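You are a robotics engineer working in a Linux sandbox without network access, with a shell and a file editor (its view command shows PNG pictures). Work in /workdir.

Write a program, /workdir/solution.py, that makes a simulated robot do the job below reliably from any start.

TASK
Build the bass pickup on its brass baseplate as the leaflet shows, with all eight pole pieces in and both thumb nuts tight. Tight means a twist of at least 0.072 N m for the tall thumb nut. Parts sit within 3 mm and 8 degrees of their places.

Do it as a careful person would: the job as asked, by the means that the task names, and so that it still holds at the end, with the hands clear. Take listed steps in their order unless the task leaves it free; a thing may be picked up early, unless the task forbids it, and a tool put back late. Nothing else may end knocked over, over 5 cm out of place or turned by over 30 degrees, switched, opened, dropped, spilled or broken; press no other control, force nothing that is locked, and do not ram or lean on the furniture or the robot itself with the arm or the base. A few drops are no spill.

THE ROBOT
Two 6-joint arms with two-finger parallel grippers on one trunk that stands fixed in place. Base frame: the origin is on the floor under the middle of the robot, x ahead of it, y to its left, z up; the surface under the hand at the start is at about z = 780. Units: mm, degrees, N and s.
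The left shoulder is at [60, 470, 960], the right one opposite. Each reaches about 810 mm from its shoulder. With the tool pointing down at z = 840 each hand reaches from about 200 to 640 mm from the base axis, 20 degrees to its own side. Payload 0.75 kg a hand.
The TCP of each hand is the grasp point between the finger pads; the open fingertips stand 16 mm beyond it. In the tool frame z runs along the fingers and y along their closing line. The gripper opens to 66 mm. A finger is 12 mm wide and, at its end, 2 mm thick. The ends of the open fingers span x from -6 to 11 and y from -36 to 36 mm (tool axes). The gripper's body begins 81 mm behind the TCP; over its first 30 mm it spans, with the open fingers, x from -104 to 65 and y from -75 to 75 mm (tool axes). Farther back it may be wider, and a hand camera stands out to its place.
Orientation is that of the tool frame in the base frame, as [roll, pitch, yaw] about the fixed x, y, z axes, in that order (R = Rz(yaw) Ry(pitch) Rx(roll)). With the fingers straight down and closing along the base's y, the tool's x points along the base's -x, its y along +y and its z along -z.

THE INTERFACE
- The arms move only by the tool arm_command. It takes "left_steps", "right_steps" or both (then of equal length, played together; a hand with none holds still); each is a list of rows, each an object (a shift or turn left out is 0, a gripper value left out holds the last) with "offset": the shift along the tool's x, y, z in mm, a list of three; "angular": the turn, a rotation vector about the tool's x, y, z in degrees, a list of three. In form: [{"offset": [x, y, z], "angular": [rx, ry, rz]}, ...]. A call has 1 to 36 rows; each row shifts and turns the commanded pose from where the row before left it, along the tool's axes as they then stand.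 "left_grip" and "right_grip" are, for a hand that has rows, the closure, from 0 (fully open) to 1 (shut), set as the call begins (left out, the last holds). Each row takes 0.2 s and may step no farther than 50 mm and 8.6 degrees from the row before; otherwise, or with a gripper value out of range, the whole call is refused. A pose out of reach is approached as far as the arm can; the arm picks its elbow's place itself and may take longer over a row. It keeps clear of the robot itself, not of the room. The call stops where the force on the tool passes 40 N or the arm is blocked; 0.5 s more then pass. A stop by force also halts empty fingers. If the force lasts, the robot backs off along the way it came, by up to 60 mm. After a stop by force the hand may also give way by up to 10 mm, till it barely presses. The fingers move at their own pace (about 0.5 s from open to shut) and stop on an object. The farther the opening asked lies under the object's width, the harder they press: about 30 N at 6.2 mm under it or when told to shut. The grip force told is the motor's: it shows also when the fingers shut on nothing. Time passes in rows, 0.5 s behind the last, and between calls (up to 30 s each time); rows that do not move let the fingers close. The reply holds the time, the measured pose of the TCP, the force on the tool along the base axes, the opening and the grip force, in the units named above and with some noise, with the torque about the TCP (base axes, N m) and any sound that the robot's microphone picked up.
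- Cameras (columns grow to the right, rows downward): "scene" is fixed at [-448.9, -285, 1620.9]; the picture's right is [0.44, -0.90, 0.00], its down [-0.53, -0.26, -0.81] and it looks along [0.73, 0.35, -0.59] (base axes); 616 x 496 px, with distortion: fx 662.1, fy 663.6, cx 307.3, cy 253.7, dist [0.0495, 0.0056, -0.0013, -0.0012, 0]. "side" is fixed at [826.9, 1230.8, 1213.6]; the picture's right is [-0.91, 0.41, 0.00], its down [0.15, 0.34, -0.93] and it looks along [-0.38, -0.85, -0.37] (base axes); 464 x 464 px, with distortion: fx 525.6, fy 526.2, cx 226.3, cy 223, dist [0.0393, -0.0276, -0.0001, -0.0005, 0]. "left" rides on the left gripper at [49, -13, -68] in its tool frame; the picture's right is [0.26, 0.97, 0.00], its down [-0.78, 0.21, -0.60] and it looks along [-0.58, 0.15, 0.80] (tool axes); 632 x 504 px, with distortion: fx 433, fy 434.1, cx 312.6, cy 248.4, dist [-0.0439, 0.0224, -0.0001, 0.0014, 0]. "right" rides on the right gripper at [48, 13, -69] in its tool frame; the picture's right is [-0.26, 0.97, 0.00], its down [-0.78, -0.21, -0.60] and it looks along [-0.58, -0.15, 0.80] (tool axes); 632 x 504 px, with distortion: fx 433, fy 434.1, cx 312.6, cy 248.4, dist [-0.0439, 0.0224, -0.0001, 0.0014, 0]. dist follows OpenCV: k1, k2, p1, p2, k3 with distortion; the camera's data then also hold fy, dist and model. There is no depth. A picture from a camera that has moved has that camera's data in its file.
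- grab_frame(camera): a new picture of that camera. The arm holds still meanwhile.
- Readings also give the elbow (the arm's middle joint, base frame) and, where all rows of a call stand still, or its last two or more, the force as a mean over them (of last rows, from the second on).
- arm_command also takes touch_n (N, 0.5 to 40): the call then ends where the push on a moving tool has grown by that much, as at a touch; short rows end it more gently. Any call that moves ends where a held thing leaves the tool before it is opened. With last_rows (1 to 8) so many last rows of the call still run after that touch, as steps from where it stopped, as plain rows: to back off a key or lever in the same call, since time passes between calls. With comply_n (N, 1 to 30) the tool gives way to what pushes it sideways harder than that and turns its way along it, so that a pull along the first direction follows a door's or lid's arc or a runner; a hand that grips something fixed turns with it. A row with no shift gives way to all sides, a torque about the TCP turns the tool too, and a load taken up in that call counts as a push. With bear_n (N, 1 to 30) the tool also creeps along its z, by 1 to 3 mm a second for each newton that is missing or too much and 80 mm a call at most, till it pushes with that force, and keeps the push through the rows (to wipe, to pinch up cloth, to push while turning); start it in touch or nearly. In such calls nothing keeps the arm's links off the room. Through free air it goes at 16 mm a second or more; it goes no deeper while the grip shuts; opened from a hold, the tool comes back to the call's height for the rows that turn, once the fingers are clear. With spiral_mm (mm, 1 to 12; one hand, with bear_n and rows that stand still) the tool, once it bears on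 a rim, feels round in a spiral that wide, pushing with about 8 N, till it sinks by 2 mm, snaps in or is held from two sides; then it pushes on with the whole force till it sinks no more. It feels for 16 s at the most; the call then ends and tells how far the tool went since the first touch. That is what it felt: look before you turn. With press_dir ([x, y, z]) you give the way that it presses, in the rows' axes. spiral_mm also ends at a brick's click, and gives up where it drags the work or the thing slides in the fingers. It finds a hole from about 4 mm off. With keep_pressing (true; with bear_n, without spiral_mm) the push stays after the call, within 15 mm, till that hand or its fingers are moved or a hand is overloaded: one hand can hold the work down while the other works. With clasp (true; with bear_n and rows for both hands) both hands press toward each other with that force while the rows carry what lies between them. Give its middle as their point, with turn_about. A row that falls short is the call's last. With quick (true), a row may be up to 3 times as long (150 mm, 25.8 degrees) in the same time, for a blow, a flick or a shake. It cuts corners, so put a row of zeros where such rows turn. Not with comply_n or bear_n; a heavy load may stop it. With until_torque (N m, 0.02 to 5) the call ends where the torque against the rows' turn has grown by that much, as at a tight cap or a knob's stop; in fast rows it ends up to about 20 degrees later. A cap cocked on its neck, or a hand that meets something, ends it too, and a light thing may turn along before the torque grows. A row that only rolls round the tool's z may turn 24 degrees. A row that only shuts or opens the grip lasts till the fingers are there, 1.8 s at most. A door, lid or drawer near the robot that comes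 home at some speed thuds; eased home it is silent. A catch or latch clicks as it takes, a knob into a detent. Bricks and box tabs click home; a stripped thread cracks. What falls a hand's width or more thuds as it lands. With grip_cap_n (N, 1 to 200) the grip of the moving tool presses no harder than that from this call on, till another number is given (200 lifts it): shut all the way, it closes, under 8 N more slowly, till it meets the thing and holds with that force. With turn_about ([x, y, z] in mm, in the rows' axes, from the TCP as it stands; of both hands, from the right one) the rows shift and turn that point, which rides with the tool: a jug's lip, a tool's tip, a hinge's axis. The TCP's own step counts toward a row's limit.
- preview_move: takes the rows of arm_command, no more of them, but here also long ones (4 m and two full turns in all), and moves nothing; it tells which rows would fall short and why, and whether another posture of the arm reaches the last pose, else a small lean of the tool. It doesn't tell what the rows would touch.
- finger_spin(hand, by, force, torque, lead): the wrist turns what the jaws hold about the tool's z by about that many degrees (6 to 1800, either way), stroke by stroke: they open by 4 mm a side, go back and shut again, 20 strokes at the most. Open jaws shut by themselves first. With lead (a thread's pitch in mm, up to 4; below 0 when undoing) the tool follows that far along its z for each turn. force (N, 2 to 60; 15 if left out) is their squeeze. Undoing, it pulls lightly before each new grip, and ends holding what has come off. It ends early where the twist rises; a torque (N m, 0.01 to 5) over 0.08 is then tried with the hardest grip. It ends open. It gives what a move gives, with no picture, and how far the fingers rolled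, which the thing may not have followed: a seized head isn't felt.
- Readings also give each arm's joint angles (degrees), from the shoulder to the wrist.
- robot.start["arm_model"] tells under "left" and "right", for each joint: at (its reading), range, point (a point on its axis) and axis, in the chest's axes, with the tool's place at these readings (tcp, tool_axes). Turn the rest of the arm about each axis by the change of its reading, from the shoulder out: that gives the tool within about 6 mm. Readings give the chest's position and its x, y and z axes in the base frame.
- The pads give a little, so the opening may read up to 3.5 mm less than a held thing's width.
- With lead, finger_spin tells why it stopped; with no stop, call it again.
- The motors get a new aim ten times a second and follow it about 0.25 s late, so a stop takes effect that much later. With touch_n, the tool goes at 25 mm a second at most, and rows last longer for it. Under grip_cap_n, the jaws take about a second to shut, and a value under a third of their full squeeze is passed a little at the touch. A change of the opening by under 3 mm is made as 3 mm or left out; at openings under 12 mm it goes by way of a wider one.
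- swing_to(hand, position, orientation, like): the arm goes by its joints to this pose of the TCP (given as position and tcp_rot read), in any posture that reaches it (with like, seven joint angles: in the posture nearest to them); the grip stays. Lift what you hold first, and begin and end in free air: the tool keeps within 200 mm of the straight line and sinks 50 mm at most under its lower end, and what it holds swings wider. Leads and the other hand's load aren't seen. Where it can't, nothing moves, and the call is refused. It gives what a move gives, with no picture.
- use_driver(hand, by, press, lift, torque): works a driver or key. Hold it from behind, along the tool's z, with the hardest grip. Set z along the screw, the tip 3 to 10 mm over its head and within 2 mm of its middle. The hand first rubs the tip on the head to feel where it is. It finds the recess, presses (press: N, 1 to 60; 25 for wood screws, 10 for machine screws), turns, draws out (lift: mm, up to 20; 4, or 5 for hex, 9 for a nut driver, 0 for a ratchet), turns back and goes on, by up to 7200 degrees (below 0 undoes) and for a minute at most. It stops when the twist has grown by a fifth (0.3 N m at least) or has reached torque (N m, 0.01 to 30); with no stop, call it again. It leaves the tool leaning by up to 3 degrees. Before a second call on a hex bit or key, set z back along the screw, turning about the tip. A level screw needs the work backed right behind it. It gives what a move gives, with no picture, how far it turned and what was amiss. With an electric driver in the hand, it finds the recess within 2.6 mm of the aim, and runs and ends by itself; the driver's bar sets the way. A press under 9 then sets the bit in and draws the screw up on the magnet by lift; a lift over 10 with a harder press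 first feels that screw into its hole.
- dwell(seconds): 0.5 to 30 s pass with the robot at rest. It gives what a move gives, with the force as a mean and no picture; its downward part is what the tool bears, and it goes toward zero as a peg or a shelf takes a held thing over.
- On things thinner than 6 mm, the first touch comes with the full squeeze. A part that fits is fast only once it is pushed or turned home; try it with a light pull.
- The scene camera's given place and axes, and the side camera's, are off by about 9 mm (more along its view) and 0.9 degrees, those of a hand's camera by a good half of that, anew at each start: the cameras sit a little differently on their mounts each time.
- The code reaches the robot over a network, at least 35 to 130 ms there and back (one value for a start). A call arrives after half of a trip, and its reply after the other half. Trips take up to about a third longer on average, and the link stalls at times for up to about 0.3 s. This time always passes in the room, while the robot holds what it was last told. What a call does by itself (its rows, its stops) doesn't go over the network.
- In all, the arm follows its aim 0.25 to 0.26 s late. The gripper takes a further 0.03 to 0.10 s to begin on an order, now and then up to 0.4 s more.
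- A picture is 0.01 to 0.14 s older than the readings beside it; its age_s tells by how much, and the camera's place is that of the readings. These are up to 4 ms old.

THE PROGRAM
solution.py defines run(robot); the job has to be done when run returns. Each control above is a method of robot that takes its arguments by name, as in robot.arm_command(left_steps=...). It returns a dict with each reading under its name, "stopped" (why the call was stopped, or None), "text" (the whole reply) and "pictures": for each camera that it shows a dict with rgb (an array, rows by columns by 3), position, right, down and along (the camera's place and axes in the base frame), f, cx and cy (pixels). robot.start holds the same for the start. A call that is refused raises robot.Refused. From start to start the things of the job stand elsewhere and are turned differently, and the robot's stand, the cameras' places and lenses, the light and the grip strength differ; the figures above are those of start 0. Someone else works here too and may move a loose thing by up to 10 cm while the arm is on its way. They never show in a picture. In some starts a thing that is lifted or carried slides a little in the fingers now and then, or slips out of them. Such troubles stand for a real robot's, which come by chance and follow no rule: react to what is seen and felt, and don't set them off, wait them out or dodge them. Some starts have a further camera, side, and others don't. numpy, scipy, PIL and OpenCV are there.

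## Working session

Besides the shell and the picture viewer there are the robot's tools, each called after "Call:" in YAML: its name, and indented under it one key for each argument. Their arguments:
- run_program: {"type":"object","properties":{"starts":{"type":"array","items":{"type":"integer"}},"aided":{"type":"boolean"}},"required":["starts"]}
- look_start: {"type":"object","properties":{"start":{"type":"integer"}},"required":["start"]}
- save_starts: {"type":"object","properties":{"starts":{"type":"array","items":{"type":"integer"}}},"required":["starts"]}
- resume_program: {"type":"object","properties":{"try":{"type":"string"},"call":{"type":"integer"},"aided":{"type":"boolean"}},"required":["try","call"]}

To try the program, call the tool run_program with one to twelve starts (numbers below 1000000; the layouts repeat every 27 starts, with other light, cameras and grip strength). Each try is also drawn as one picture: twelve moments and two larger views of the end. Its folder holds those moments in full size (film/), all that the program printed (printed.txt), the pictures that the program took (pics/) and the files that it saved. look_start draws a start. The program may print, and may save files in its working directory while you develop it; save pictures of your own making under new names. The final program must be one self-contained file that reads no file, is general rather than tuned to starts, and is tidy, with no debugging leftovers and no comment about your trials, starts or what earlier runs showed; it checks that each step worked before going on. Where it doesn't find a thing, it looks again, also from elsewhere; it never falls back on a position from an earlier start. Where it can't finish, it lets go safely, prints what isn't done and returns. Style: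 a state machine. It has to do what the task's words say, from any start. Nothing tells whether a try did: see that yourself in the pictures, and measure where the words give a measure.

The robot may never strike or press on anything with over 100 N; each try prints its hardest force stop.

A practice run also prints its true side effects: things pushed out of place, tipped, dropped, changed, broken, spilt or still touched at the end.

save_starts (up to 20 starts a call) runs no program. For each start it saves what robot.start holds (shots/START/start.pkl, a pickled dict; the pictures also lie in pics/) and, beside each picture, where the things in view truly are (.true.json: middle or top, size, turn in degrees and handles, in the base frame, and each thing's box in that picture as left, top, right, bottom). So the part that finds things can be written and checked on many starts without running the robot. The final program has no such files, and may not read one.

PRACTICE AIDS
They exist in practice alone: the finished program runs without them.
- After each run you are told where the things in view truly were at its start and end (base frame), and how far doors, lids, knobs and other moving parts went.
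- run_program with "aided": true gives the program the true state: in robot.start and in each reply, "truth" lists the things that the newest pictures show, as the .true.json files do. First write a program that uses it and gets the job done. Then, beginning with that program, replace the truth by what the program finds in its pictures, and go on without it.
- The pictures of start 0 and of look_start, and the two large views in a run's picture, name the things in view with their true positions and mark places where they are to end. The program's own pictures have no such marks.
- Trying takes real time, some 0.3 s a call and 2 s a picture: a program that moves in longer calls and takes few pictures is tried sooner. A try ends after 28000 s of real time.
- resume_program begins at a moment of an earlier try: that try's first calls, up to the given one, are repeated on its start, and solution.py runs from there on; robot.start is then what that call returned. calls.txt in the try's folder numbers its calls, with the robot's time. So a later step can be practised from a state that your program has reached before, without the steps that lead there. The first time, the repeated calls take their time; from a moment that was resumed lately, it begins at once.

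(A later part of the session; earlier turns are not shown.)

```bash
cd /workdir && wc -l src/* && cat src/6_parts.py
```

```text
    89 src/1_geom.py
   248 src/2_shapes.py
   224 src/3_vision.py
   338 src/4_arm.py
   156 src/5_room.py
   417 src/6_parts.py
   209 src/7_plan.py
   488 src/8_job.py
  2169 total


# ---------------------------------------------------------------- parts and where they lie

UPRIGHT, ON_SIDE, ON_HEAD = np.eye(3), turn(X, 90), turn(X, 180)


def hold(rotation, point, width, cost, fits=False):
    """A way to hold a part: the tool's pose in the part's frame, with the fingertips at a point."""
    return pose(rotation @ DOWN, point - rotation @ DOWN @ PINCH), width, cost, fits


class Holds:
    """A table of holds. Those that fit are firm and exact enough to put the part in its seat."""

    def __init__(self, holds):
        self.poses, self.widths, self.costs, self.fits = map(np.array, zip(*holds))


def flat_holds(width, lowest, offsets, cost=0.0, leans=(0, 8, 16, 24, 32)):
    """Holds across two flat faces, the fingers reaching down to a height, upright or leaning along the faces."""
    return [hold(turn(Y, lean), np.array([offset, 0, lowest + TIP_WIDTH / 2 * abs(np.sin(np.radians(lean)))]), width,
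                 cost + (lean / 30) ** 2 + abs(offset) / 25, True)
            for lean in sorted({*leans, *np.negative(leans)}) for offset in offsets]


def skew_holds(width, height, offsets, rest=UPRIGHT):
    """Holds across a flat part with the hand tipped sideways, so that one finger catches only its upper edge."""
    middle, holds = Z * height / 2, []
    width, height = np.abs(rest @ [0, width, height])[1:]
    for tip in range(-32, 33, 8):
        sin, cos, depth = np.sin(np.radians(abs(tip))), np.cos(np.radians(tip)), 3.5 + 2 * (tip == 0)
        low = max(height - (width * sin + depth) / cos, 0) - height / 2
        near, far = width / 2 * cos + height / 2 * sin, -width / 2 * cos + low * sin
        point = turn(X, tip) @ [0, np.sign(tip) * (near + far) / 2, height / 2 * cos - width / 2 * sin - depth]
        holds += [hold(rest.T @ turn(X, tip) @ turn(Y, lean), middle + rest.T @ (point + offset * X), near - far,
                       (tip / 16) ** 2 + (lean / 30) ** 2 + abs(offset) / 25 + 3 * (rest is ON_SIDE))
                  for lean in range(-48, 49, 12) for offset in offsets]
    return holds


def hole_holds():
    """Holds along a coil: one finger on its end, a corner of the other in the pole hole just past its middle."""
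    holds = []
    for lean in (-40, -32, 32, 40):
        R = turn(Z, 90) @ turn(Y, lean)
        holds += [hold(R, np.array([x, 0, COIL_H - 3.3]) - np.sign(lean) * TIP_WIDTH / 2 * R[:, 0], 50.5, 8) for x in (-20.75, 20.75)]
    return holds


def round_holds(radius, grips, steepest):
    """Holds across a turned part at (angle to its axis, height, depth past the axis)."""
    return [hold(turn(Y, sign * lean), np.array([-sign * (past - min(TIP_WIDTH / 2 * abs(np.cos(np.radians(lean))), max(past, 0))), 0, z]),
                 2 * radius, 0.6 * min(lean / 50, 1) + 0.4 * max(3 - past, 0), lean <= steepest)
            for lean, z, past in grips for sign in ((1, -1) if lean % 180 else (1,))]


def end_holds(height, pasts, asides, spins=(0,)):
    """Holds of a turned part by its two ends."""
    return [hold(turn(Z, spin) @ ON_SIDE @ turn(Z, flip), turn(Z, spin) @ [aside, past, height / 2], height,
                 1.5 + 0.4 * (3 - past) + 0.2 * abs(aside)) for flip in (0, 180) for past in pasts for aside in asides for spin in spins]


def corner_holds(radius, low, high):
    """Holds of a turned part from rim to rim, askew to its axis."""
    rotations = [(turn(X, skew) @ turn(Y, lean), np.radians(abs(skew))) for skew in (-60, -45, -25, 25, 45, 60) for lean in range(0, 360, 15)]
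    return [hold(R, Z * (low + high) / 2 - 1.5 * R[:, 2], 2 * radius * np.cos(skew) + (high - low) * np.sin(skew), 5) for R, skew in rotations]


class Kind:
    """A sort of part. Its frame has its origin in the middle of its underside when it is fitted.

    rests are the ways it can lie, each with the span of turns about the vertical that differ;
    props are tilts at which it can lean on the side of the board.
    Makeshift holds serve only to bring it out of a tight spot. It first meets the work at entry
    above its seat, may be let go at up to drop above it, and is surely guided from below guided.
    """

    def __init__(self, name, shape, pitch, rests, holds, makeshifts, seats, entry, drop, guided, span=0.0, props=()):
        self.name, self.shape, self.pitch, self.rests, self.props = name, shape, pitch, rests, props
        self.holds, self.makeshifts = Holds(holds), Holds(makeshifts)
        self.seats, self.entry, self.drop, self.guided = [pose(turn(Z, 90), seat) for seat in seats], entry, drop, guided
        self.keys = np.outer([-span, span], X)
        self.middle = Z * shape.corners[:, 2].max() / 2
        self.radius = np.linalg.norm(shape.corners - self.middle, axis=1).max()
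        self.round = len(shape.patches) > 0
        self.balls = balls(np.unique(shape.table[:, :3] // 3, axis=0) * 3 + 1.5, 1.5)
        spins = turn(Z, np.arange(0, 360, 10 if self.round else 180))
        spins = np.vstack([spins, ON_HEAD @ spins]) if rests[-1][1] == 180 and self.round else spins
        self.symmetries = pose(spins, self.middle - spins @ self.middle)

    def centre(self, T):
        return carry(T, self.middle[None])[..., 0, :]

    def nearest(self, T, other):
        """Of the poses that look the same as T, the one most like another."""
        poses = T @ self.symmetries
        T = poses[np.linalg.norm(difference(poses, other)[:, 3:], axis=1).argmin()]
        return pose(aligning(other[:3, 2], T[:3, 2]) @ other[:3, :3], T[:3, 3]) if self.round else T

    def resting(self, rest, states):
        """Poses for states (x, y, turn, height of the ground). From the table, a part that overlaps the board leans on its edge."""
        edges = (self.shape.table[:, :3] - self.middle) @ rest.T
        height = -edges[:, 2].min()
        foot = edges[edges[:, 2] < 0.3 - height]
        R, centres = turn(Z, states[:, 2]), states[:, [0, 1, 3]] + height * Z
        feet = foot[::1 + len(foot) // 60] @ np.swapaxes(R, 1, 2)
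        on_board, ways = inside(BOARD, feet + centres[:, None]), at_height(unit(circle(1)), 0)
        leaning = np.flatnonzero((states[:, 3] == TABLE_Z) & on_board.any(1) & ~on_board.all(1))
        reaches = (feet[leaning] @ ways.T).astype(np.float32)
        end, edge = reaches.max(1), np.where(on_board[leaning, :, None], reaches, -99).max(1)
        slope = (BOARD_Z - TABLE_Z) / np.maximum(end - edge, 1)
        downhill = np.arange(len(leaning)), ((edge + 1e-3 * slope) * slope + 99 * (slope > 0.9)).argmin(1)
        tilts = np.arcsin(np.minimum(slope[downhill], 0.7))
        R[leaning] = Rotation.from_rotvec(np.cross(Z, ways[downhill[1]]) * tilts[:, None]).as_matrix() @ R[leaning]
        centres[leaning, 2] = BOARD_Z + np.minimum(edge[downhill], 1) * np.tan(tilts) + height / np.cos(tilts)
        return pose(R @ rest, centres - R @ rest @ self.middle)


MAGNET = Kind(
    "magnet", magnet_shape(), 4, [(UPRIGHT, 180), (ON_SIDE, 180)], flat_holds(12, 4, (0, -12, 12)),
    skew_holds(12, MAGNET_H, (0, -25, 25)) + skew_holds(12, MAGNET_H, (0, -25, 25), ON_SIDE),
    [(x, 0, PLATE_Z) for x in ROWS], entry=14, drop=0.7, guided=1.4, span=20)
COIL = Kind(
    "coil", coil_shape(), 5, [(UPRIGHT, 180), (ON_SIDE, 180)], flat_holds(22, 6, (0, -15, 15)) + flat_holds(22, 10.3, (0, -15, 15), 0.3),
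    skew_holds(22, COIL_H, (0, -18, 18, -33, 33)) + skew_holds(22, COIL_H, (0, -25, 25), ON_SIDE) + hole_holds(),
    [(x, 0, PLATE_Z + MAGNET_H) for x in ROWS], entry=7, drop=4.5, guided=5.5, span=PIN_Y)
POLE = Kind(
    "pole piece", pole_shape(), 3, [(UPRIGHT, 0), (ON_SIDE, 180)],
    round_holds(POLE_R, [(0, 12, 3.5), (10, 12.5, 3.5)] + [(lean, 13, 3.5) for lean in (20, 30, 40, 45, 50, 55)] +
                [(65, 11, 3.5), (78, 10, 3.5), (90, 10, 3.5), (90, 10, 1.5)], 55) + end_holds(POLE_H, [3], [0]),
    round_holds(POLE_R, [(lean, z, 1.5) for lean in range(0, 91, 5) for z in (5, 7.5, 10, 13, 16) if z > 9 or lean > 45], -1) +
    end_holds(POLE_H, (2, 0, -1.5), (0, -3, 3, -5, 5), (0, 5)) + corner_holds(POLE_R, 0, POLE_H),
    [(x, y, PLATE_Z + MAGNET_H) for x in ROWS for y in HOLES], entry=13, drop=6, guided=9)
COVER = Kind(
    "cover", cover_shape(), 6, [(UPRIGHT, 180)], flat_holds(52, 10, (0, -15, 15)), skew_holds(52, COVER_H, (0, -20, 20, -38, 38)),
    [(0, 0, PLATE_Z)], entry=14, drop=0, guided=2.5, span=STUD_Y)
NUT = Kind(
    "thumb nut", nut_shape(), 4, [(UPRIGHT, 0), (ON_HEAD, 0), (ON_SIDE, 360)],
    round_holds(NUT_R, [(0, 15, 5), (12, 15, 5)] + [(lean, 14, 5) for lean in (25, 38, 44, 50, 56, 72, 90, 108, 124, 130, 136, 142, 160, 180)], 56) +
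    end_holds(NUT_H, [3], [0]),
    round_holds(NUT_R, [(lean, z, 1.5) for lean in range(0, 181, 15) for z in (9, 13, 17)], -1) +
    end_holds(NUT_H, (2, 0, -1.5), (0, -3, 3), (0, 5)) + corner_holds(NUT_R, COLLAR_H, NUT_H),
    [(0, y, PLATE_Z + EAR_H + THREAD) for y in (-STUD_Y, STUD_Y)], entry=5.7, drop=1.5, guided=2.8, props=(40, 60, 125))
ORDER = (MAGNET, COIL, POLE, COVER, NUT)
GROUNDS = [(BLOCK, 799), ((-115, -40, 161, 209), 798), (FRAME, PLATE_Z + 1)]


class Part:
    """A part, its pose, its seat once it is fitted, how often it was set down and, for a nut, how far it is screwed on."""

    def __init__(self, kind, T, seat=None):
        self.kind, self.T, self.seat, self.moves = kind, T, seat, 0
        self.turned, self.snug, self.tight = 0.0, False, False

    @property
    def centre(self):
        return self.kind.centre(self.T)

    def distance(self, point):
        return min(hull.distance(carry(inverse(self.T), point[None])[0]) for hull in self.kind.shape.hulls)

    def hulls(self):
        """Its solids on the bench, a little larger while it is loose."""
        return [Hull(carry(self.T, hull.corners), 1.5 * (self.seat is None)) for hull in self.kind.shape.hulls]


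def occluders(parts):
    return [(FURNITURE, np.eye(4))] + [(part.kind.shape, part.T) for part in parts]


def fit_part(views, kind, T, parts, reaches, shifts=None, turns=None):
    """Fits a part. Unless told otherwise it is free to slide and turn, and to rise and tilt only if it may be propped up."""
    centre = kind.centre(T)
    if shifts is None:
        brink = not kind.round and inside(BOARD, centre, kind.radius / 4) and not inside(BOARD, centre, -kind.radius / 8)
        level = np.abs(T[2, :3]).max() > np.cos(np.radians(2.5)) and not brink
        shifts, turns = ([3, 3, 0.1], [0.05, 0.05, 2]) if level else ([3, 3, 0.3 * len(views)], [0.5 * len(views)] * 2 + [2])
    views = [view for view in views if view.within(view.project(centre), -kind.radius * view.focal[0] / view.depth(centre))]
    near = [part for part in parts if np.linalg.norm(part.centre - centre) < part.kind.radius + kind.radius + 40]
    return fit_pose(views, kind.shape, T, spread(np.eye(4), shifts, turns), reaches, occluders(near) + [(BENCH, np.eye(4))], pivot=centre)


# Ways in which a part may have slipped in the fingers, and those by which a makeshift hold may have righted it.
SLIPS = np.vstack([STILL, np.outer([-30, -15, 15, 30], np.eye(6)[4]), np.outer([-6, -3, 3, 6], np.eye(6)[0]), np.outer([-3, 4, 8], np.eye(6)[2])])
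SWIVELS = np.vstack([np.outer([-60, -45, -30, -15, 15, 30, 45, 60], np.eye(6)[k]) for k in (3, 5)])


def fit_held(view, kind, held, parts, makeshift):
    """How a part sits in the fingers, given how it sat before. A picture tells little about a pole piece's tilt."""
    hand, others = view.T @ inverse(view.mount), occluders(parts) + [(BENCH, np.eye(4))]
    swivel, (pitch, reluctance) = 8 if makeshift else 0.7, (2, 0.3) if kind is POLE else (8, 0)

    def fit(start, shifts, turns, reaches):
        return fit_pose([view], kind.shape, hand @ start, spread(hand, shifts, turns), reaches, others, pivot=carry(hand, PINCH[None])[0], margin=1.2)

    def worth(fit):
        return fit.merit + (3 + 0.1 * fit.seen) * (fit is firm) - reluctance * angle(fit.T[:3, 2], firm.T[:3, 2])

    best = firm = fit(held, [0.5, 0.3, 0.5], [0.5, 0.4, 0.5], (5, 3, 2))
    if firm.share < 0.85:
        starts = [nudge(shift(*PINCH), step) @ shift(*-PINCH) @ held for step in (np.vstack([SLIPS, SWIVELS]) if makeshift else SLIPS)]
        starts += [held @ pose(ON_HEAD, 2 * NUT.middle)] * (kind is NUT)
        fits = [fit(start, [3, 0.3 + swivel / 4, 3], [swivel, pitch, swivel], (14, 9, 5, 3, 2)) for start in starts]
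        best = max([firm] + [f for f in fits if f.share > 0.55], key=worth)
    note("held", kind.name + " slid" * (best is not firm), held, best, hand, view.arm)  #dev
    return inverse(hand) @ best.T


def shows_top(views, T):
    """Whether the steepest picture shows the flat, evenly bright top of a pole piece, not a dark hole or a rounded side."""
    top, rim = (carry(T, at_height(ring, z)) for ring, z in ((np.vstack([circle(1.2), circle(2.4)]), POLE_H), (circle(7.5), COIL_H)))
    view = min((view for view in views if view.sees(np.vstack([top, rim])).all()), key=lambda v: angle(v.eye - top[0], Z), default=None)
    if view is None:
        return False
    top, rim = (view.image[tuple(view.project(points).round().astype(int).T[::-1])].min(1) for points in (top, rim))
    low, middle, high = np.percentile(top, [12, 50, 88])
    return middle > 0.55 * np.median(rim) and high - low < 0.25 * middle


def fit_seated(views, part, parts):
    """The pose of a part that should be in its seat, or close above it; None if it is not to be seen there.

    Several pictures also tell whether a magnet rides on a rail, or a coil on such a magnet.
    """
    kind = part.kind
    tight = ([0.3, 0.3, 0.3], [0.6, 0.6, 0.1]) if kind.round else ([1.5, 1.5, 0.3], [0.3, 0.3, 1])
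    loose = ([0.3, 0.3, 1], [0.6, 0.6, 0.1]) if kind.round else ([3, 3, 3], [6, 6, 3])

    def near(T):
        return max((fit_part(views, kind, shift(x) @ T, parts, (5, 3, 2), *tight) for x in (0, -0.8, 0.8)), key=lambda fit: fit.merit)

    best = first = near(part.T)
    if first.share < (0.5 if kind.round else 0.6 if kind is MAGNET else 0.75):
        raised = [fit_part(views, kind, shift(z=height) @ part.T, parts, (4, 3, 2) if kind.round else (20, 14, 8, 5, 3, 2), *loose)
                  for height in np.linspace(0, kind.entry, 4)]
        best = max([first] + raised, key=lambda fit: fit.merit + 0.08 * fit.seen * (fit is first))
    if kind in (MAGNET, COIL) and len(views) > 1:
        canted = [near(shift(z=1.4) @ part.T @ pose(turn(X, roll), kind.middle) @ shift(*-kind.middle)) for roll in (-12, 12)]
        note("cant", "%.2f" % best.share, *["%.2f" % fit.share for fit in canted], len(views))  #dev
        best = max([best] + canted, key=lambda fit: fit.share + 0.05 * (fit is best))
    note("seated", part, best, first)  #dev
    return best.T if best.share > 0.45 and best.met > 15 and (kind is not POLE or shows_top(views, best.T)) else None


class Clues:
    """The edges of a picture that neither the bench nor a known part explains, without the lens's distortion."""

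    def __init__(self, view, parts):
        self.view = copy.copy(view)
        self.K = np.array([[view.focal[0], 0, view.centre[0]], [0, view.focal[1], view.centre[1]], Z])
        self.view.image, self.view.lens = cv2.undistort(view.image, self.K, view.lens), np.zeros(5)
        view, self.edges = self.view, self.view.thin_edges()
        self.blind = view.silhouette(view.fingers, view.T @ inverse(view.mount), 3)
        self.blind[:3] = self.blind[-3:] = self.blind[:, :3] = self.blind[:, -3:] = True
        work = [part for part in parts if part.seat is not None and not part.kind.round]
        for shape, T in [(BENCH, np.eye(4))] + [(part.kind.shape, part.T) for part in work]:
            self.erase(view.trace(shape, T, occluders([part for part in work if part.T is not T]), exact=False))
        self.distances = np.array([np.minimum(8 * cv2.distanceTransform(
            ((self.edges < 0) | ((self.edges - b + 1) % BINS > 2)).astype(np.uint8), cv2.DIST_L2, 3), 254) for b in range(BINS)], np.uint8)
        grey = cv2.morphologyEx(np.exp(-((warm(view.image) - 0.025) / 0.06) ** 2), cv2.MORPH_OPEN, np.ones((3, 3)))
        self.gleam = cv2.morphologyEx(grey, cv2.MORPH_TOPHAT, np.ones((int(26 * view.focal[0] / (view.eye[2] - 810)) | 1,) * 2))
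        self.explain([part for part in parts if part not in work])

    def erase(self, trace):
        lengths = 0.6 * trace.lengths * self.view.focal[0] / self.view.depth(trace.points)
        along = trace.normals[:, ::-1] * [-1, 1] * lengths[:, None]
        strokes = np.round(np.stack([trace.pixels - along, trace.pixels + along], 1)).astype(np.int32)
        for b in range(BINS):
            mask = cv2.polylines(np.zeros(self.edges.shape, np.uint8), list(strokes[(trace.bins() - b + 1) % BINS < 3]), False, 1, 3)
            self.edges[(mask > 0) & (self.edges == b)] = -1

    def explain(self, parts):
        for part in parts:
            self.blind |= self.view.silhouette(part.kind.shape.hulls, part.T, 3)
        self.edges[self.blind], self.distances[:, self.blind] = -1, 255

    def shine(self, patches, poses):
        """For each pose, how much grey there is where steel would mirror the room, and how much there could be."""
        points, normals = carry(poses, patches[:, :3]), patches[:, 3:6] @ np.swapaxes(poses[:, :3, :3], 1, 2)
        sight = unit(self.view.eye - points)
        facing = np.einsum("nsi,nsi->ns", sight, normals)
        skyward = np.clip(5 * (2 * facing * normals[..., 2] - sight[..., 2]), -0.4, 1)
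        u, v = np.moveaxis(np.clip(self.view.project(points) + 0.5, 0, np.array(self.edges.shape[::-1]) - 1).astype(int), -1, 0)
        weights = skyward * np.maximum(facing, 0) * patches[:, 6] * ~self.blind[v, u]
        return np.array([(weights * self.gleam[v, u]).sum(1), np.maximum(weights, 0).sum(1)])

    def busy(self, points, radius):
        """How much edge there is round each point, in radii; nan where the point is not seen."""
        sums, pixels = cv2.integral((self.edges >= 0).astype(np.uint8)), self.view.project(points)
        size = radius * self.view.focal[0] / np.maximum(self.view.depth(points), 30)
        (u0, v0), (u1, v1) = (np.clip(pixels + s * size[:, None], 0, self.edges.shape[::-1]).astype(int).T for s in (-1, 1))
        u, v = np.clip(pixels, 0, np.array(self.edges.shape[::-1]) - 1).astype(int).T
        seen = self.view.within(pixels, -size[:, None] / 2) & (~self.blind[v, u] | (radius > 20))
        return np.where(seen, (sums[v1, u1] - sums[v0, u1] - sums[v1, u0] + sums[v0, u0]) / size, np.nan)

    def support(self, rows, poses, tolerance):
        """For each pose, the samples that lie on an edge less a share of all that should."""
        eyes = np.einsum("ni,nij->nj", self.view.eye - poses[:, :3, 3], poses[:, :3, :3])
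        M, rows = (self.K @ inverse(self.view.T)[:3] @ poses).astype(np.float32), rows.T.astype(np.float32)
        first, second = (eyes[:, None].astype(np.float32) @ rows[k:k + 3] > (rows[:3] * rows[k:k + 3]).sum(0) for k in (6, 9))
        shown = ((first != second) | (first & (rows[16] == 0)))[:, 0]
        (x, y, z), (dx, dy, dz) = np.swapaxes(M[..., :3] @ rows[:3] + M[..., 3:], 0, 1), np.swapaxes(M[..., :3] @ rows[3:6], 0, 1)
        z, (height, width) = np.maximum(z, 30), self.edges.shape
        u, v = x / z, y / z
        bins = (np.arctan2(dx - u * dz, v * dz - dy) * np.float32(BINS / np.pi) + (BINS + 0.5)).astype(np.int32) % BINS
        u, v = np.clip(u + 0.5, 0, width - 1).astype(np.int32), np.clip(v + 0.5, 0, height - 1).astype(np.int32)
        distance = self.distances.take((bins * height + v) * width + u)
        hits = np.maximum(0.6 - (distance / (8 + np.float32(8 * tolerance * self.K[0, 0]) / z)) ** 2, -0.4)
        return (hits * (shown & (distance < 255))) @ rows[15]


def best_apart(states, scores, cell, each, count):
    """The best states, with no more than a few from each cell of the bench."""
    order = np.argsort(-scores)[:40 * count]
    taken, kept = {}, []
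    for k, key in zip(order, map(tuple, states[order, :2] // cell)):
        taken[key] = taken.get(key, 0) + 1
        if taken[key] <= each and scores[k] > 0:
            kept.append(k)
    return kept[:count]


def guesses(clues, kind, region, parts, count):
    """The resting poses in a region that the unexplained edges support most, best first."""
    table, patches = map(np.random.default_rng(0).permutation, (kind.shape.table[kind.shape.table[:, 17] > 0], kind.shape.patches))

    def scores(rest, states, samples, tolerance):
        total = np.zeros(len(states))
        for batch in np.array_split(np.arange(len(states)), 1 + len(states) * samples // 60000):
            poses = kind.resting(rest, states[batch])
            for clue in clues:
                near = clue.view.within(clue.view.project(poses[:, :3, 3]), -kind.radius)
                if near.any():
                    total[batch[near]] += clue.support(table[:samples], poses[near], tolerance) * max(len(table) / samples, 1)
                if near.any() and kind.round:
                    total[batch[near]] += [1, -0.4] @ clue.shine(patches[:samples], poses[near]) * max(len(patches) / samples, 1)
        return total

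    plane = grid(region, kind.pitch)
    tops = [max(part.hulls(), key=lambda hull: hull.high[2]) for part in parts if part.seat is not None and not part.kind.round]
    grounds = GROUNDS + [(np.c_[top.low, top.high].ravel(), top.high[2]) for top in tops]
    spots = np.vstack([at_height(plane[~inside(BOARD, plane, -kind.radius / 4)], TABLE_Z), at_height(plane[inside(BOARD, plane, kind.radius / 4)], BOARD_Z)] +
                      [at_height(plane[inside(ground, plane)], z) for ground, z in grounds])
    busy = np.array([clue.busy(spots + kind.middle, kind.radius) for clue in clues])
    spots = spots[np.nansum(busy, 0) > 1.6 * np.isfinite(busy).sum(0)]
    by_wall = spots[(spots[:, 2] == TABLE_Z) & inside(BOARD, spots, kind.radius + 3) & ~inside(BOARD, spots, 3)]
    searches = [(rest, span, spots) for rest, span in kind.rests] + [(turn(X, tilt), 360, by_wall) for tilt in kind.props]
    found, turn_pitch = [], min(np.degrees(1.5 * kind.pitch / kind.radius), 20)
    for rest, span, spots in searches:
        turns = np.arange(0, max(span, 1), turn_pitch)
        states = np.insert(np.repeat(spots, len(turns), 0), 2, np.tile(turns, len(spots)), 1)
        moves = np.unique((np.indices((3, 3, 3, 1)).reshape(4, -1).T - 1) * [kind.pitch, kind.pitch, turn_pitch * bool(span), 0], axis=0)
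        note("states", kind.name, len(spots), len(states))  #dev
        if len(states) > 8000:
            states = states[np.argsort(-scores(rest, states, 50 if kind.round else 20, kind.pitch))[:8000]]
        states = states[best_apart(states, scores(rest, states, 130, 0.8 * kind.pitch), kind.radius, 6, 40 + 20 * count)]
        if len(states):
            for fraction in (0.5, 0.25):
                tried = states[:, None] + fraction * moves
                values = scores(rest, tried.reshape(-1, 4), 200, 0.8 * fraction * kind.pitch).reshape(len(states), -1)
                states, values = tried[np.arange(len(states)), values.argmax(1)], values.max(1)
            found += zip(values, kind.resting(rest, states))
    chosen = []
    for value, T in sorted(found, key=lambda f: -f[0]):
        rivals = [other for other in chosen if np.linalg.norm(kind.centre(T) - kind.centre(other)) < 12]
        if value > 0 and len(rivals) < 3 and all(angle(other[:3, 2], T[:3, 2]) > 30 for other in rivals):
            chosen.append(T)
    return chosen[:6 + 3 * count]


JOGS = 1.8 * np.array([0 * X, X, -X, Y, -Y])


def is_sunk(kind, T):
    """Whether a part at this pose would lie in the furniture or, if it is flat, pass through the bench."""
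    spine = carry(T, kind.middle + np.outer(np.linspace(-0.7, 0.7, 15), kind.radius * X))
    if any(hull.distance(kind.centre(T)[None])[0] < 1 for hull in FURNITURE.hulls):
        return True
    return not kind.round and any(hull.distance(spine).min() < -1 for hull in BENCH.hulls)


def find_parts(views, wanted, region, parts, hints=(), lenience=0.0):
    """New parts in a region; wanted tells how many of each kind at the most, hints are parts as they were last known."""
    clues, close, found = [Clues(view, parts) for view in views], len(views) == 1, []

    def rate(kind, T, trust):
        """A candidate's worth and pose, as a list that is empty if the pictures do not bear it out."""
        fit = fit_part(views, kind, T, parts + found, (6, 4, 2) if close else (3, 2, 2) if kind.round else (9, 6, 4, 2))
        if not kind.round and not trust and 0.5 < fit.share < 0.8:
            fit = max([fit] + [fit_part(views, kind, shift(*step) @ fit.T, parts + found, (3, 2)) for step in JOGS[1:]], key=lambda f: f.merit)
        grey, steel = sum(clue.shine(kind.shape.patches, fit.T[None])[:, 0] for clue in clues)
        share = fit.share + trust + lenience
        if kind.round:
            sure = share > 0.4 and steel > 20 and grey > 0.45 * steel or share > (0.55 if close else 0.66) and fit.met > (25 if close else 100)
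        else:
            sure = share > 0.68 and fit.seen > 60
        note("candidate", kind.name, kind.centre(fit.T), fit.T[:3, 2], fit.seen, fit.share, grey / (steel + 1e-6), steel)  #dev
        taken = not trust and any(other.distance(kind.centre(fit.T)) < 3 for other in parts)
        if not sure or taken or is_sunk(kind, fit.T) or not inside(region, kind.centre(fit.T), 6):
            return []
        return [(fit.merit + (grey - 0.4 * steel) * min((len(views) - 1) / 3, 1) + 0.4 * trust * fit.seen, fit)]

    for kind in (kind for kind in (COVER, COIL, MAGNET, NUT, POLE) if wanted.get(kind)):
        known = [hint.T @ shift(slid) for hint in hints if hint.kind is kind for slid in ((0, -7, 7) if kind is MAGNET else (0,))]
        rated = [r for T in known for step in JOGS[:5 if close else 1] for r in rate(kind, shift(*step) @ T, 0.15)]
        if not (close and rated and max(rated, key=lambda r: r[0])[1].share > 0.8):
            rated += [r for T in guesses(clues, kind, region, parts, wanted[kind]) for r in rate(kind, T, 0)]
        new = []
        for _, fit in sorted(rated, key=lambda r: -r[0]):
            if len(new) < wanted[kind] and all(other.distance(kind.centre(fit.T)) > 3 for other in found + new):
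                new.append(Part(kind, fit.T))
                new[-1].fit = fit  #dev
        for clue in clues:
            clue.explain(new)
        found += new
    return found
```

```bash
cd /workdir && cat src/8_job.py
```

```text
# ---------------------------------------------------------------- the job

STAND_OFF, EMPTY_GAP, MOST_FAILURES, MOST_ROUNDS = 16.0, 3.0, 12, 120

# A nut needs at least so many degrees to come down. The torques read for tight allow for the wrist's own friction.
LEAST_TURN, SNUG_TORQUE, TIGHT_TORQUE, AMPLE_TORQUE = 1900, 0.1, 0.11, 0.165


class Job:
    """The state machine. Each state is a method that returns the next state, or None at the end."""

    def __init__(self, robot):
        self.robot, self.rng = robot, np.random.default_rng(1)
        origin, _ = find_bench([View(robot.start["pictures"][name]) for name in ("scene", "left", "right")])
        self.origin = origin  #dev
        self.arms = [Arm(robot, hand, origin) for hand in ("left", "right")]
        self.furniture = FURNITURE.hulls + robot_body(origin)
        self.arm, self.parts, self.transfer, self.held, self.aimed = None, [], None, None, None
        self.nut, self.strokes, self.filled = None, None, []
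        self.surveyed, self.in_doubt, self.lost_at, self.failures, self.rounds = False, False, None, 0, 0

    def run(self):
        state = self.survey
        while state:
            try:
                note("state", self, state)  #dev
                state = state()
            except (Setback, self.robot.Refused) as trouble:
                print(f"setback in {state.__name__}: {trouble}")
                self.failures += 1
                state = self.recover if self.failures <= MOST_FAILURES else self.leave if self.failures < MOST_FAILURES + 4 else None
        self.report()

    def report(self):
        undone = [f"{n} x {kind.name} not fitted" for kind in ORDER
                  if (n := len(kind.seats) - sum(part.kind is kind and part.seat is not None for part in self.parts))]
        undone += ["a thumb nut not tight" for _ in self.slack_nuts()]
        print("Not done: " + ", ".join(undone) if undone else "The pickup is built and both thumb nuts are tight.")

    # What is known.

    def room(self, without=None):
        return Room(self.furniture + BENCH.hulls + [hull for part in self.others(without) for hull in part.hulls()])

    def others(self, part):
        return [other for other in self.parts if other is not part]

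    def missing(self):
        return {kind: len(kind.seats) - sum(part.kind is kind for part in self.parts) for kind in ORDER}

    def slack_nuts(self):
        return [part for part in self.parts if part.kind is NUT and part.seat is not None and not part.tight]

    def lose(self, part, place):
        """Strikes a part off; it has to be looked for."""
        print(f"a {part.kind.name} is not where it should be")
        self.parts, self.lost_at, self.failures = self.others(part), place, self.failures + 1
        return self.search

    # Getting about and looking.

    def travel(self, arm, q, **options):
        if self.arm not in (arm, None):
            self.park(self.arm)
        self.arm, cloud, carried = arm, hand_balls(max(arm.gap, options.get("gap", 0))), None
        if self.held is not None:
            carried = self.transfer.part
            cloud = np.vstack([cloud, moved(self.held, carried.kind.balls)])
        if not within_limits(q, -2):
            raise Setback(f"the {arm.hand} arm cannot reach its goal")
        arm.take_aim()
        arm.follow(self.room(carried).route(arm, q, cloud, self.rng), **options)

    def park(self, arm):
        self.travel(arm, np.r_[backward(pose(DOWN, (210, 0, 150)))[:5], np.clip(arm.q[5], -160, 160)])
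        self.arm = None

    def look(self):
        """Takes a picture, and learns from it where the arm is and whether the board has slid."""
        arm, view = self.arm, self.arm.picture()
        if self.held is not None:
            self.transfer.part.T = arm.tool() @ self.held
        others = occluders(self.parts)
        sighting = arm.locate(view, BENCH, others, 0.5 * self.surveyed)
        if self.surveyed and view.share < 0.75:
            wide = copy.copy(view)
            if arm.locate(wide, BENCH, others, 7) and wide.share > max(view.share + 0.15, 0.75):
                self.slide(planar(wide.T @ inverse(arm.cameras(view.q, arm.errors))))
                sighting = arm.locate(view, BENCH, others, 0.5)
        arm.learn(view, sighting)
        return view

    def slide(self, motion):
        note("slide", difference(np.eye(4), motion))  #dev
        self.furniture = [Hull(carry(motion, hull.corners)) for hull in self.furniture]
        for arm in self.arms:
            arm.slide(motion)
        for part in self.parts:
            if not inside(BOARD, part.centre):
                part.T = motion @ part.T

    def tour(self, region, distance, arms=None):
        """Pictures of a region from several sides."""
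        stops, views = viewpoints(arms or self.arms, self.room(), region, distance, self.rng), []
        for arm in sorted(self.arms, key=lambda a: a is not self.arm):
            left = [q for who, q in stops if who is arm]
            while left:
                if arm.sightings:
                    k = np.argmin([np.abs(q - arm.q).max() for q in left])
                else:
                    k = np.argmax([len(arm.foresee(q).trace(BENCH, np.eye(4))) for q in left])
                self.travel(arm, left.pop(k), gap=FULL_GAP)
                views.append(self.look())
        return views

    def take_stock(self, views, region):
        """Finds the loose parts in a region anew. The longer things have gone wrong, the less proof it asks."""
        known = [part for part in self.parts if part.seat is None and inside(region, part.centre)]
        self.parts = [part for part in self.parts if part not in known]
        self.parts += find_parts(views, self.missing(), region, self.parts, known, min(0.02 * self.failures, 0.15))
        note("stock", self)  #dev

    def find_again(self, part):
        """The pose of a loose part in a close view, or None if it is no longer about there."""
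        found = find_parts([self.look()], {part.kind: 1}, around(part.centre, 15), self.others(part), [part])
        note("seen", part, found)  #dev
        return part.kind.nearest(found[0].T, part.T) if found else None

    def is_seated(self, part, views):
        """Whether pictures show a part in its seat; None if they don't show it. One picture has to show it more exactly."""
        kind, T = part.kind, fit_seated(views, part, self.others(part))
        if T is None:
            return None
        seat = kind.nearest(shift(z=-THREAD * (part.turned > 0)) @ kind.seats[part.seat], T)
        off = difference(seat @ shift(*kind.middle), T @ shift(*kind.middle))
        off[2] *= part.tight or not part.turned
        seated = np.linalg.norm(off[:3]) < (1.8 if kind is COIL and len(views) == 1 else 2.7) and np.linalg.norm(off[3:]) < 6
        if seated or len(views) > 1:
            part.T = nudge(seat, off * [1, 1, 0, 0, 0, 1]) if seated else T
        return seated

    def verify(self, parts, views):
        """Gives the state to go on with if pictures show that one of these parts is not in its seat, else None."""
        for part in parts:
            seated = self.is_seated(part, views)
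            if seated is None:
                return self.lose(part, part.centre)
            if not seated:
                print(f"the {part.kind.name} does not sit right")
                part.seat, self.failures = None, self.failures + 1
                return self.choose
        return None

    def look_in_seats(self, views):
        """Takes back parts that were struck off although they sit where they were let go."""
        for kind, seat in self.filled:
            part = Part(kind, kind.seats[seat], seat)
            if self.missing()[kind] and seat in free_seats(kind, self.parts) and self.is_seated(part, views):
                self.parts.append(part)

    # Handling a part.

    def measure_held(self):
        """Looks at the part in the fingers and learns how it sits there."""
        part = self.transfer.part
        if self.arm.gap < EMPTY_GAP:
            raise Setback(f"the {part.kind.name} is not in the fingers")
        view = self.look()
        self.held = fit_held(view, part.kind, self.held, self.others(part), self.transfer.makeshift)
        return view

    def height(self):
        """How far the held part is above its target."""
        kind = self.transfer.part.kind
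        return kind.centre(self.arm.tool() @ self.held)[2] - kind.centre(self.aimed)[2]

    def keys(self):
        """The points of the held part that have to meet the seat, in the tool's frame."""
        return carry(self.held @ inverse(self.aimed) @ self.transfer.target, self.transfer.part.kind.keys)

    def lower(self, height):
        """Lowers the held part to a height, or until something holds it up."""
        start, sent, pushed = self.height(), 0, 0
        for _ in range(40):
            if self.height() < height + 0.7 or pushed > 3.5:
                break
            step = np.clip(0.7 * (self.height() - height), 1.5, min(6.5 - pushed, 6))
            sent -= self.arm.advance(shift(z=self.height() - step) @ self.aimed @ inverse(self.held), -Z, self.keys())[2]
            pushed = sent - (start - self.height())
            note("miss", f"down {self.height():.1f}", difference(self.arm.tool() @ self.held, self.aimed), self.arm)  #dev
        if pushed > 2:
            self.arm.glide([(pushed - 1) * Z])

    def aim_at_hole(self, view):
        """Shifts a pole piece's target to where the hole of its coil is seen."""
        coil = next(part for part in self.parts if part.kind is COIL and part.seat == self.transfer.seat // len(HOLES))
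        fit = fit_part([view], COIL, coil.T, self.others(coil), (5, 3, 2), [0.5, 0.5, 0.1], [0.05, 0.05, 0.5])
        holes = carry(fit.T if fit.share > 0.6 else coil.T, np.outer(HOLES, X))
        offsets = (holes - self.transfer.target[:3, 3]) * [1, 1, 0]
        motion = shift(*offsets[np.linalg.norm(offsets, axis=1).argmin()])
        note("hole", motion[:2, 3], f"{fit.share:.2f}/{fit.seen}")  #dev
        self.aimed, self.transfer.target = motion @ self.aimed, motion @ self.transfer.target

    # The states.

    def survey(self):
        """Calibrates both arms and finds the parts."""
        for arm in self.arms:
            rises = arm.q - np.outer(np.arange(40), np.eye(6)[1])
            arm.take_aim()
            arm.follow(rises[:2 + np.argmax(arm.tool(rises)[:, 2, 3] > 1100)])
        self.arm = None
        self.park(self.arms[1])
        views = self.tour(ZONE, 270)
        if min(len(arm.sightings) for arm in self.arms) < 3:
            raise Setback("the work board is not recognised")
        for arm in self.arms:
            arm.find_fingers([view for view in views if view.arm is arm])
        for view in views:
            view.arm.locate(view, BENCH, occluders([]))
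        note("keep", "survey", [slim(v) for v in views])  #dev
        self.surveyed = True
        self.take_stock(views, ZONE)
        return self.search if any(self.missing().values()) else self.choose

    def search(self):
        """Looks for missing parts: near the place where one was lost, then all over the bench."""
        regions = [(ZONE, self.rng.uniform(210, 270))]
        if self.lost_at is not None:
            regions.insert(0, (around(np.clip(self.lost_at[:2], ZONE[::2], ZONE[1::2]), 110), 220))
        self.lost_at = None
        for region, distance in regions:
            views = self.tour(region, distance)
            self.look_in_seats(views)
            self.take_stock(views, region)
            if not any(self.missing().values()):
                break
        return self.choose

    def choose(self):
        """Picks the next step of the leaflet."""
        self.rounds += 1
        if self.failures > MOST_FAILURES or self.rounds > MOST_ROUNDS:
            return self.leave
        if self.in_doubt:
            return self.audit
        if not all(nut.snug for nut in self.slack_nuts()):
            return self.align
        kind = next((kind for kind in ORDER if free_seats(kind, self.parts)), None)
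        if kind is None:
            return self.align if self.slack_nuts() else self.review
        if any(part.kind is kind and part.seat is None for part in self.parts):
            self.transfer = plan_take(kind, self.parts, self.room, self.arms, self.arm, self.rng, 1.5 * min(self.failures, 4))
            if self.transfer:
                return self.approach
        print(f"no {kind.name} is within reach")
        self.parts = [part for part in self.parts if part.kind is not kind or part.seat is not None]
        self.failures += 3
        return self.search

    def approach(self):
        """Hovers over the chosen part and has a close look at it."""
        part, arm, take = self.transfer.part, self.transfer.arm, self.transfer.take
        self.travel(arm, arm.joints(take.tool @ shift(z=-HOVER)), gap=take.opening)
        expected, T = part.T, self.find_again(part)
        if T is None:
            return self.lose(part, part.centre)
        part.T, take.tool = T, T @ inverse(expected) @ take.tool
        off = difference(expected, T)
        return self.take if np.linalg.norm(off[:3]) < 4 and np.linalg.norm(off[3:]) < 8 else self.choose

    def take(self):
        part, arm, take = self.transfer.part, self.arm, self.transfer.take
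        way = take.tool[:3, 2]
        arm.home(take.tool @ shift(z=-STAND_OFF), way, 0.5 + (take.opening - take.width) / 10, -part.centre * [1, 0.1, 0], tries=3)
        for back in (10, 5, 2, 0):
            arm.advance(take.tool @ shift(z=-back), way)
        note("miss", "take", difference(arm.tool() @ shift(*PINCH), take.tool @ shift(*PINCH)), arm)  #dev
        slip = difference(shift(*PINCH), inverse(arm.tool()) @ take.tool @ shift(*PINCH)) * [1, 0, 1, 0, 1, 0]
        self.held = nudge(shift(*PINCH), slip) @ shift(*-PINCH) @ inverse(take.tool) @ part.T
        arm.grip(0)
        arm.rise(HOVER)
        self.measure_held()
        return self.carry

    def carry(self):
        """Brings the held part over its seat, or over a free place from which it can be taken better."""
        transfer, arm = self.transfer, self.arm
        if not plan_put(transfer, self.held, arm.gap + 1, self.parts, self.room(transfer.part), self.rng):
            raise Setback(f"there is no place for the {transfer.part.kind.name}")
        note("put", transfer)  #dev
        self.aimed = transfer.put.tool @ self.held
        self.travel(arm, arm.joints(shift(z=HOVER) @ transfer.put.tool), pace=30)
        view = self.measure_held()
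        off = difference(transfer.put.tool, self.aimed @ inverse(self.held))
        if np.linalg.norm(off[:3]) > 3 or np.linalg.norm(off[3:]) > 5:
            self.failures += 0.5
            return self.carry if self.failures <= MOST_FAILURES else self.leave
        if transfer.seat is None:
            return self.set_down
        if transfer.part.kind is POLE:
            self.aim_at_hole(view)
        return self.insert

    def set_down(self):
        drop = self.transfer.put.drop
        self.arm.home(shift(z=drop + 5) @ self.aimed @ inverse(self.held), -Z, 2, X, tries=1)
        self.lower(drop)
        return self.release

    def insert(self):
        """Lowers the held part into its seat, feeling for it where it is held up."""
        kind, arm, drop = self.transfer.part.kind, self.arm, self.transfer.put.drop
        self.in_doubt = True
        for attempt in range(3):
            arm.home(shift(z=kind.entry + 2.5) @ self.aimed @ inverse(self.held), -Z, 0.6, self.aimed[:3, 3] * [1, 1, 0], self.keys())
            self.lower(drop)
            enough, before = max(kind.guided, drop + 1) + 0.3 * attempt, kind.entry + 5
            while enough < self.height() < before - 2:
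                before = self.height()
                arm.feel(2.5 + attempt / 2)
                self.measure_held()
                note("miss", f"felt {self.height():.1f}", difference(self.arm.tool() @ self.held, self.aimed), self.arm)  #dev
            if self.height() <= enough:
                self.in_doubt = False
                return self.release
            arm.rise(kind.entry + 25 - self.height())
            self.measure_held()
        raise Setback(f"the {kind.name} does not go in")

    def release(self):
        transfer, arm = self.transfer, self.arm
        if arm.gap < EMPTY_GAP:
            raise Setback(f"the {transfer.part.kind.name} is not in the fingers")
        arm.grip(transfer.put.opening)
        self.held, transfer.part.T, transfer.part.seat = None, transfer.target, transfer.seat
        arm.rise(HOVER, -arm.tool()[:3, 2])
        return self.inspect

    def inspect(self):
        """Checks where the part has ended up."""
        part = self.transfer.part
        if part.seat is None:
            part.moves += 1
            self.failures += part.moves > 3
            if not part.kind.round:
                part.T = pose(aligning(part.T[:3, 2], Z) @ part.T[:3, :3], np.r_[part.T[:2, 3], BOARD_Z])
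            T = self.find_again(part)
            if T is None:
                return self.lose(part, part.centre)
            part.T = T
            return self.choose
        self.filled.append((part.kind, part.seat))
        if part.kind is MAGNET or not self.is_seated(part, [self.look()]):
            state = self.verify([part], self.tour(around(part.centre, 25), 170, [self.arm]))
            if state is not None:
                return state
        self.failures = 0
        return self.choose

    def audit(self):
        """After a part would not go in or a nut would not bite, checks the parts that were fitted last."""
        self.in_doubt, fitted = False, [part for part in self.parts if part.seat is not None]
        if not fitted:
            return self.choose
        uppermost = max((part.kind for part in fitted), key=ORDER.index)
        views = self.tour(around(np.zeros(2), 70 if uppermost is NUT else 45), 180)
        return self.verify([part for part in fitted if part.kind is uppermost], views) or self.choose

    def align(self):
        """Sets the open fingers round a slack nut."""
        self.nut = min(self.slack_nuts(), key=lambda nut: (nut.snug, nut is not self.nut))
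        self.strokes = plan_strokes(self.nut, self.room(self.nut), self.arms, self.arm)
        if self.strokes is None:
            raise Setback("no arm can get at the thumb nut")
        arm, middle, span = self.strokes
        note("strokes", arm.hand, span, "lean %.0f" % angle(middle[:3, 2], -Z), carry(middle, PINCH[None])[0])  #dev
        self.travel(arm, arm.joints(middle @ shift(z=-HOVER)), gap=NUT_OPEN)
        self.look()
        arm.home(middle @ shift(z=-14), middle[:3, 2], 0.8, middle[:3, 3] * Y, tries=3)
        for back in (9, 5, 2, 0):
            arm.advance(middle @ shift(z=-back), middle[:3, 2])
        return self.tighten if self.nut.snug else self.run_down

    def rolled(self):
        """How far the hand is into its stroke, in degrees."""
        arm, middle, span = self.strokes
        return span / 2 + difference(np.eye(4), inverse(middle) @ arm.tool())[5]

    def run_down(self):
        """Runs the nut down its stud in strokes of the wrist, until the twist rises. The other joints keep their station."""
        (arm, middle, span), nut = self.strokes, self.nut
        station = arm.joints(shift(z=arm.misses(middle, AXLE[None])[0, 2]) @ arm.tool())
        command = station - lag(station, STILL)
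        for stroke in range(int(3600 / span)):
            arm.roll(-self.rolled(), 23.9, NUT_OPEN, [forward(np.r_[command[:5], backward(arm.aim)[5]])])
            if stroke % 6 == 5:
                self.look()
            off = arm.misses(middle, AXLE[None])[0]
            note("stroke", self)  #dev
            if np.linalg.norm(off / [3.5, 3.5, 5.5]) > 1:
                self.failures += 0.5 * (stroke < 2)
                return self.let_go
            if np.linalg.norm(off) > 1.3:
                command += 0.4 * (station - arm.q)
            nut.snug = not arm.roll(span - 0.6, 23.9, NUT_HELD - 2 * (nut.turned > LEAST_TURN), until_torque=SNUG_TORQUE)
            if arm.gap < NUT_HELD + 1:
                break
            nut.turned, nut.T = nut.turned + self.rolled(), shift(z=-THREAD) @ NUT.seats[nut.seat]
            if nut.snug:
                return self.let_go
        print("the thumb nut does not bite")
        nut.snug, self.in_doubt, self.failures = nut.turned > 2 * LEAST_TURN, True, self.failures + 1
        return self.let_go

    def tighten(self):
        """Twists the nut in small steps with the hardest grip, until the torque is ample or the fingers keep slipping."""
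        (arm, _, span), nut, torque = self.strokes, self.nut, 0
        for _ in range(3):
            arm.roll(-self.rolled(), 12, NUT_OPEN)
            arm.grip(0)
            twists = []
            while len(twists) < span // 4 and torque < AMPLE_TORQUE:
                twists.append(arm.twist(4))
                torque = max(torque, sum(twists[-3:]) / 3)
                note("stroke", self, twists[-1])  #dev
            nut.turned += self.rolled()
            if not TIGHT_TORQUE / 2 < torque < AMPLE_TORQUE:
                break
        nut.snug = nut.tight = torque > TIGHT_TORQUE and nut.turned > LEAST_TURN
        note("tight", nut.tight, round(nut.turned), "%.3f" % torque)  #dev
        self.failures = 0 if nut.tight else self.failures + 1
        return self.let_go

    def let_go(self):
        self.arm.play([STILL], NUT_OPEN)
        self.arm.rise(HOVER, -self.arm.tool()[:3, 2])
        return self.choose

    def review(self):
        """A last look at all that can still be seen."""
        views = self.tour(around(np.zeros(2), 70), 190)
        for part in self.parts:
            if part.kind in (POLE, COVER, NUT) and part.seat is not None and not self.is_seated(part, views):
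                print(f"a {part.kind.name} is not seen in its seat")
        return self.leave

    def recover(self):
        """Gets the hand clear after a setback. A part that is still held will be put down and taken anew."""
        arm = self.arm
        if not self.surveyed:
            return self.survey
        if arm is None:
            return self.choose
        dropped = self.held is not None and arm.gap < EMPTY_GAP
        if dropped or self.held is None:
            self.held = None
            arm.grip(arm.gap + 5)
        height = carry(arm.tool(), PINCH[None])[0, 2]
        if height < 855:
            arm.rise(860 - height)
        if dropped:
            return self.lose(self.transfer.part, arm.tool()[:3, 3])
        if self.held is None:
            return self.choose
        self.transfer.seat = self.transfer.target = None
        self.measure_held()
        return self.carry

    def leave(self):
        """Sets down what is still held and takes the hand away."""
        arm = self.arm
        if self.held is not None:
            self.aimed = self.transfer.target = arm.tool() @ self.held
            arm.engage(arm.tool(), -Z, X)
            self.lower(TABLE_Z - self.aimed[2, 3])
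            self.held = None
            arm.grip(arm.gap + 8)
            arm.rise(HOVER)
        if arm is not None:
            self.park(arm)
        return None


def run(robot):
    Job(robot).run()
```

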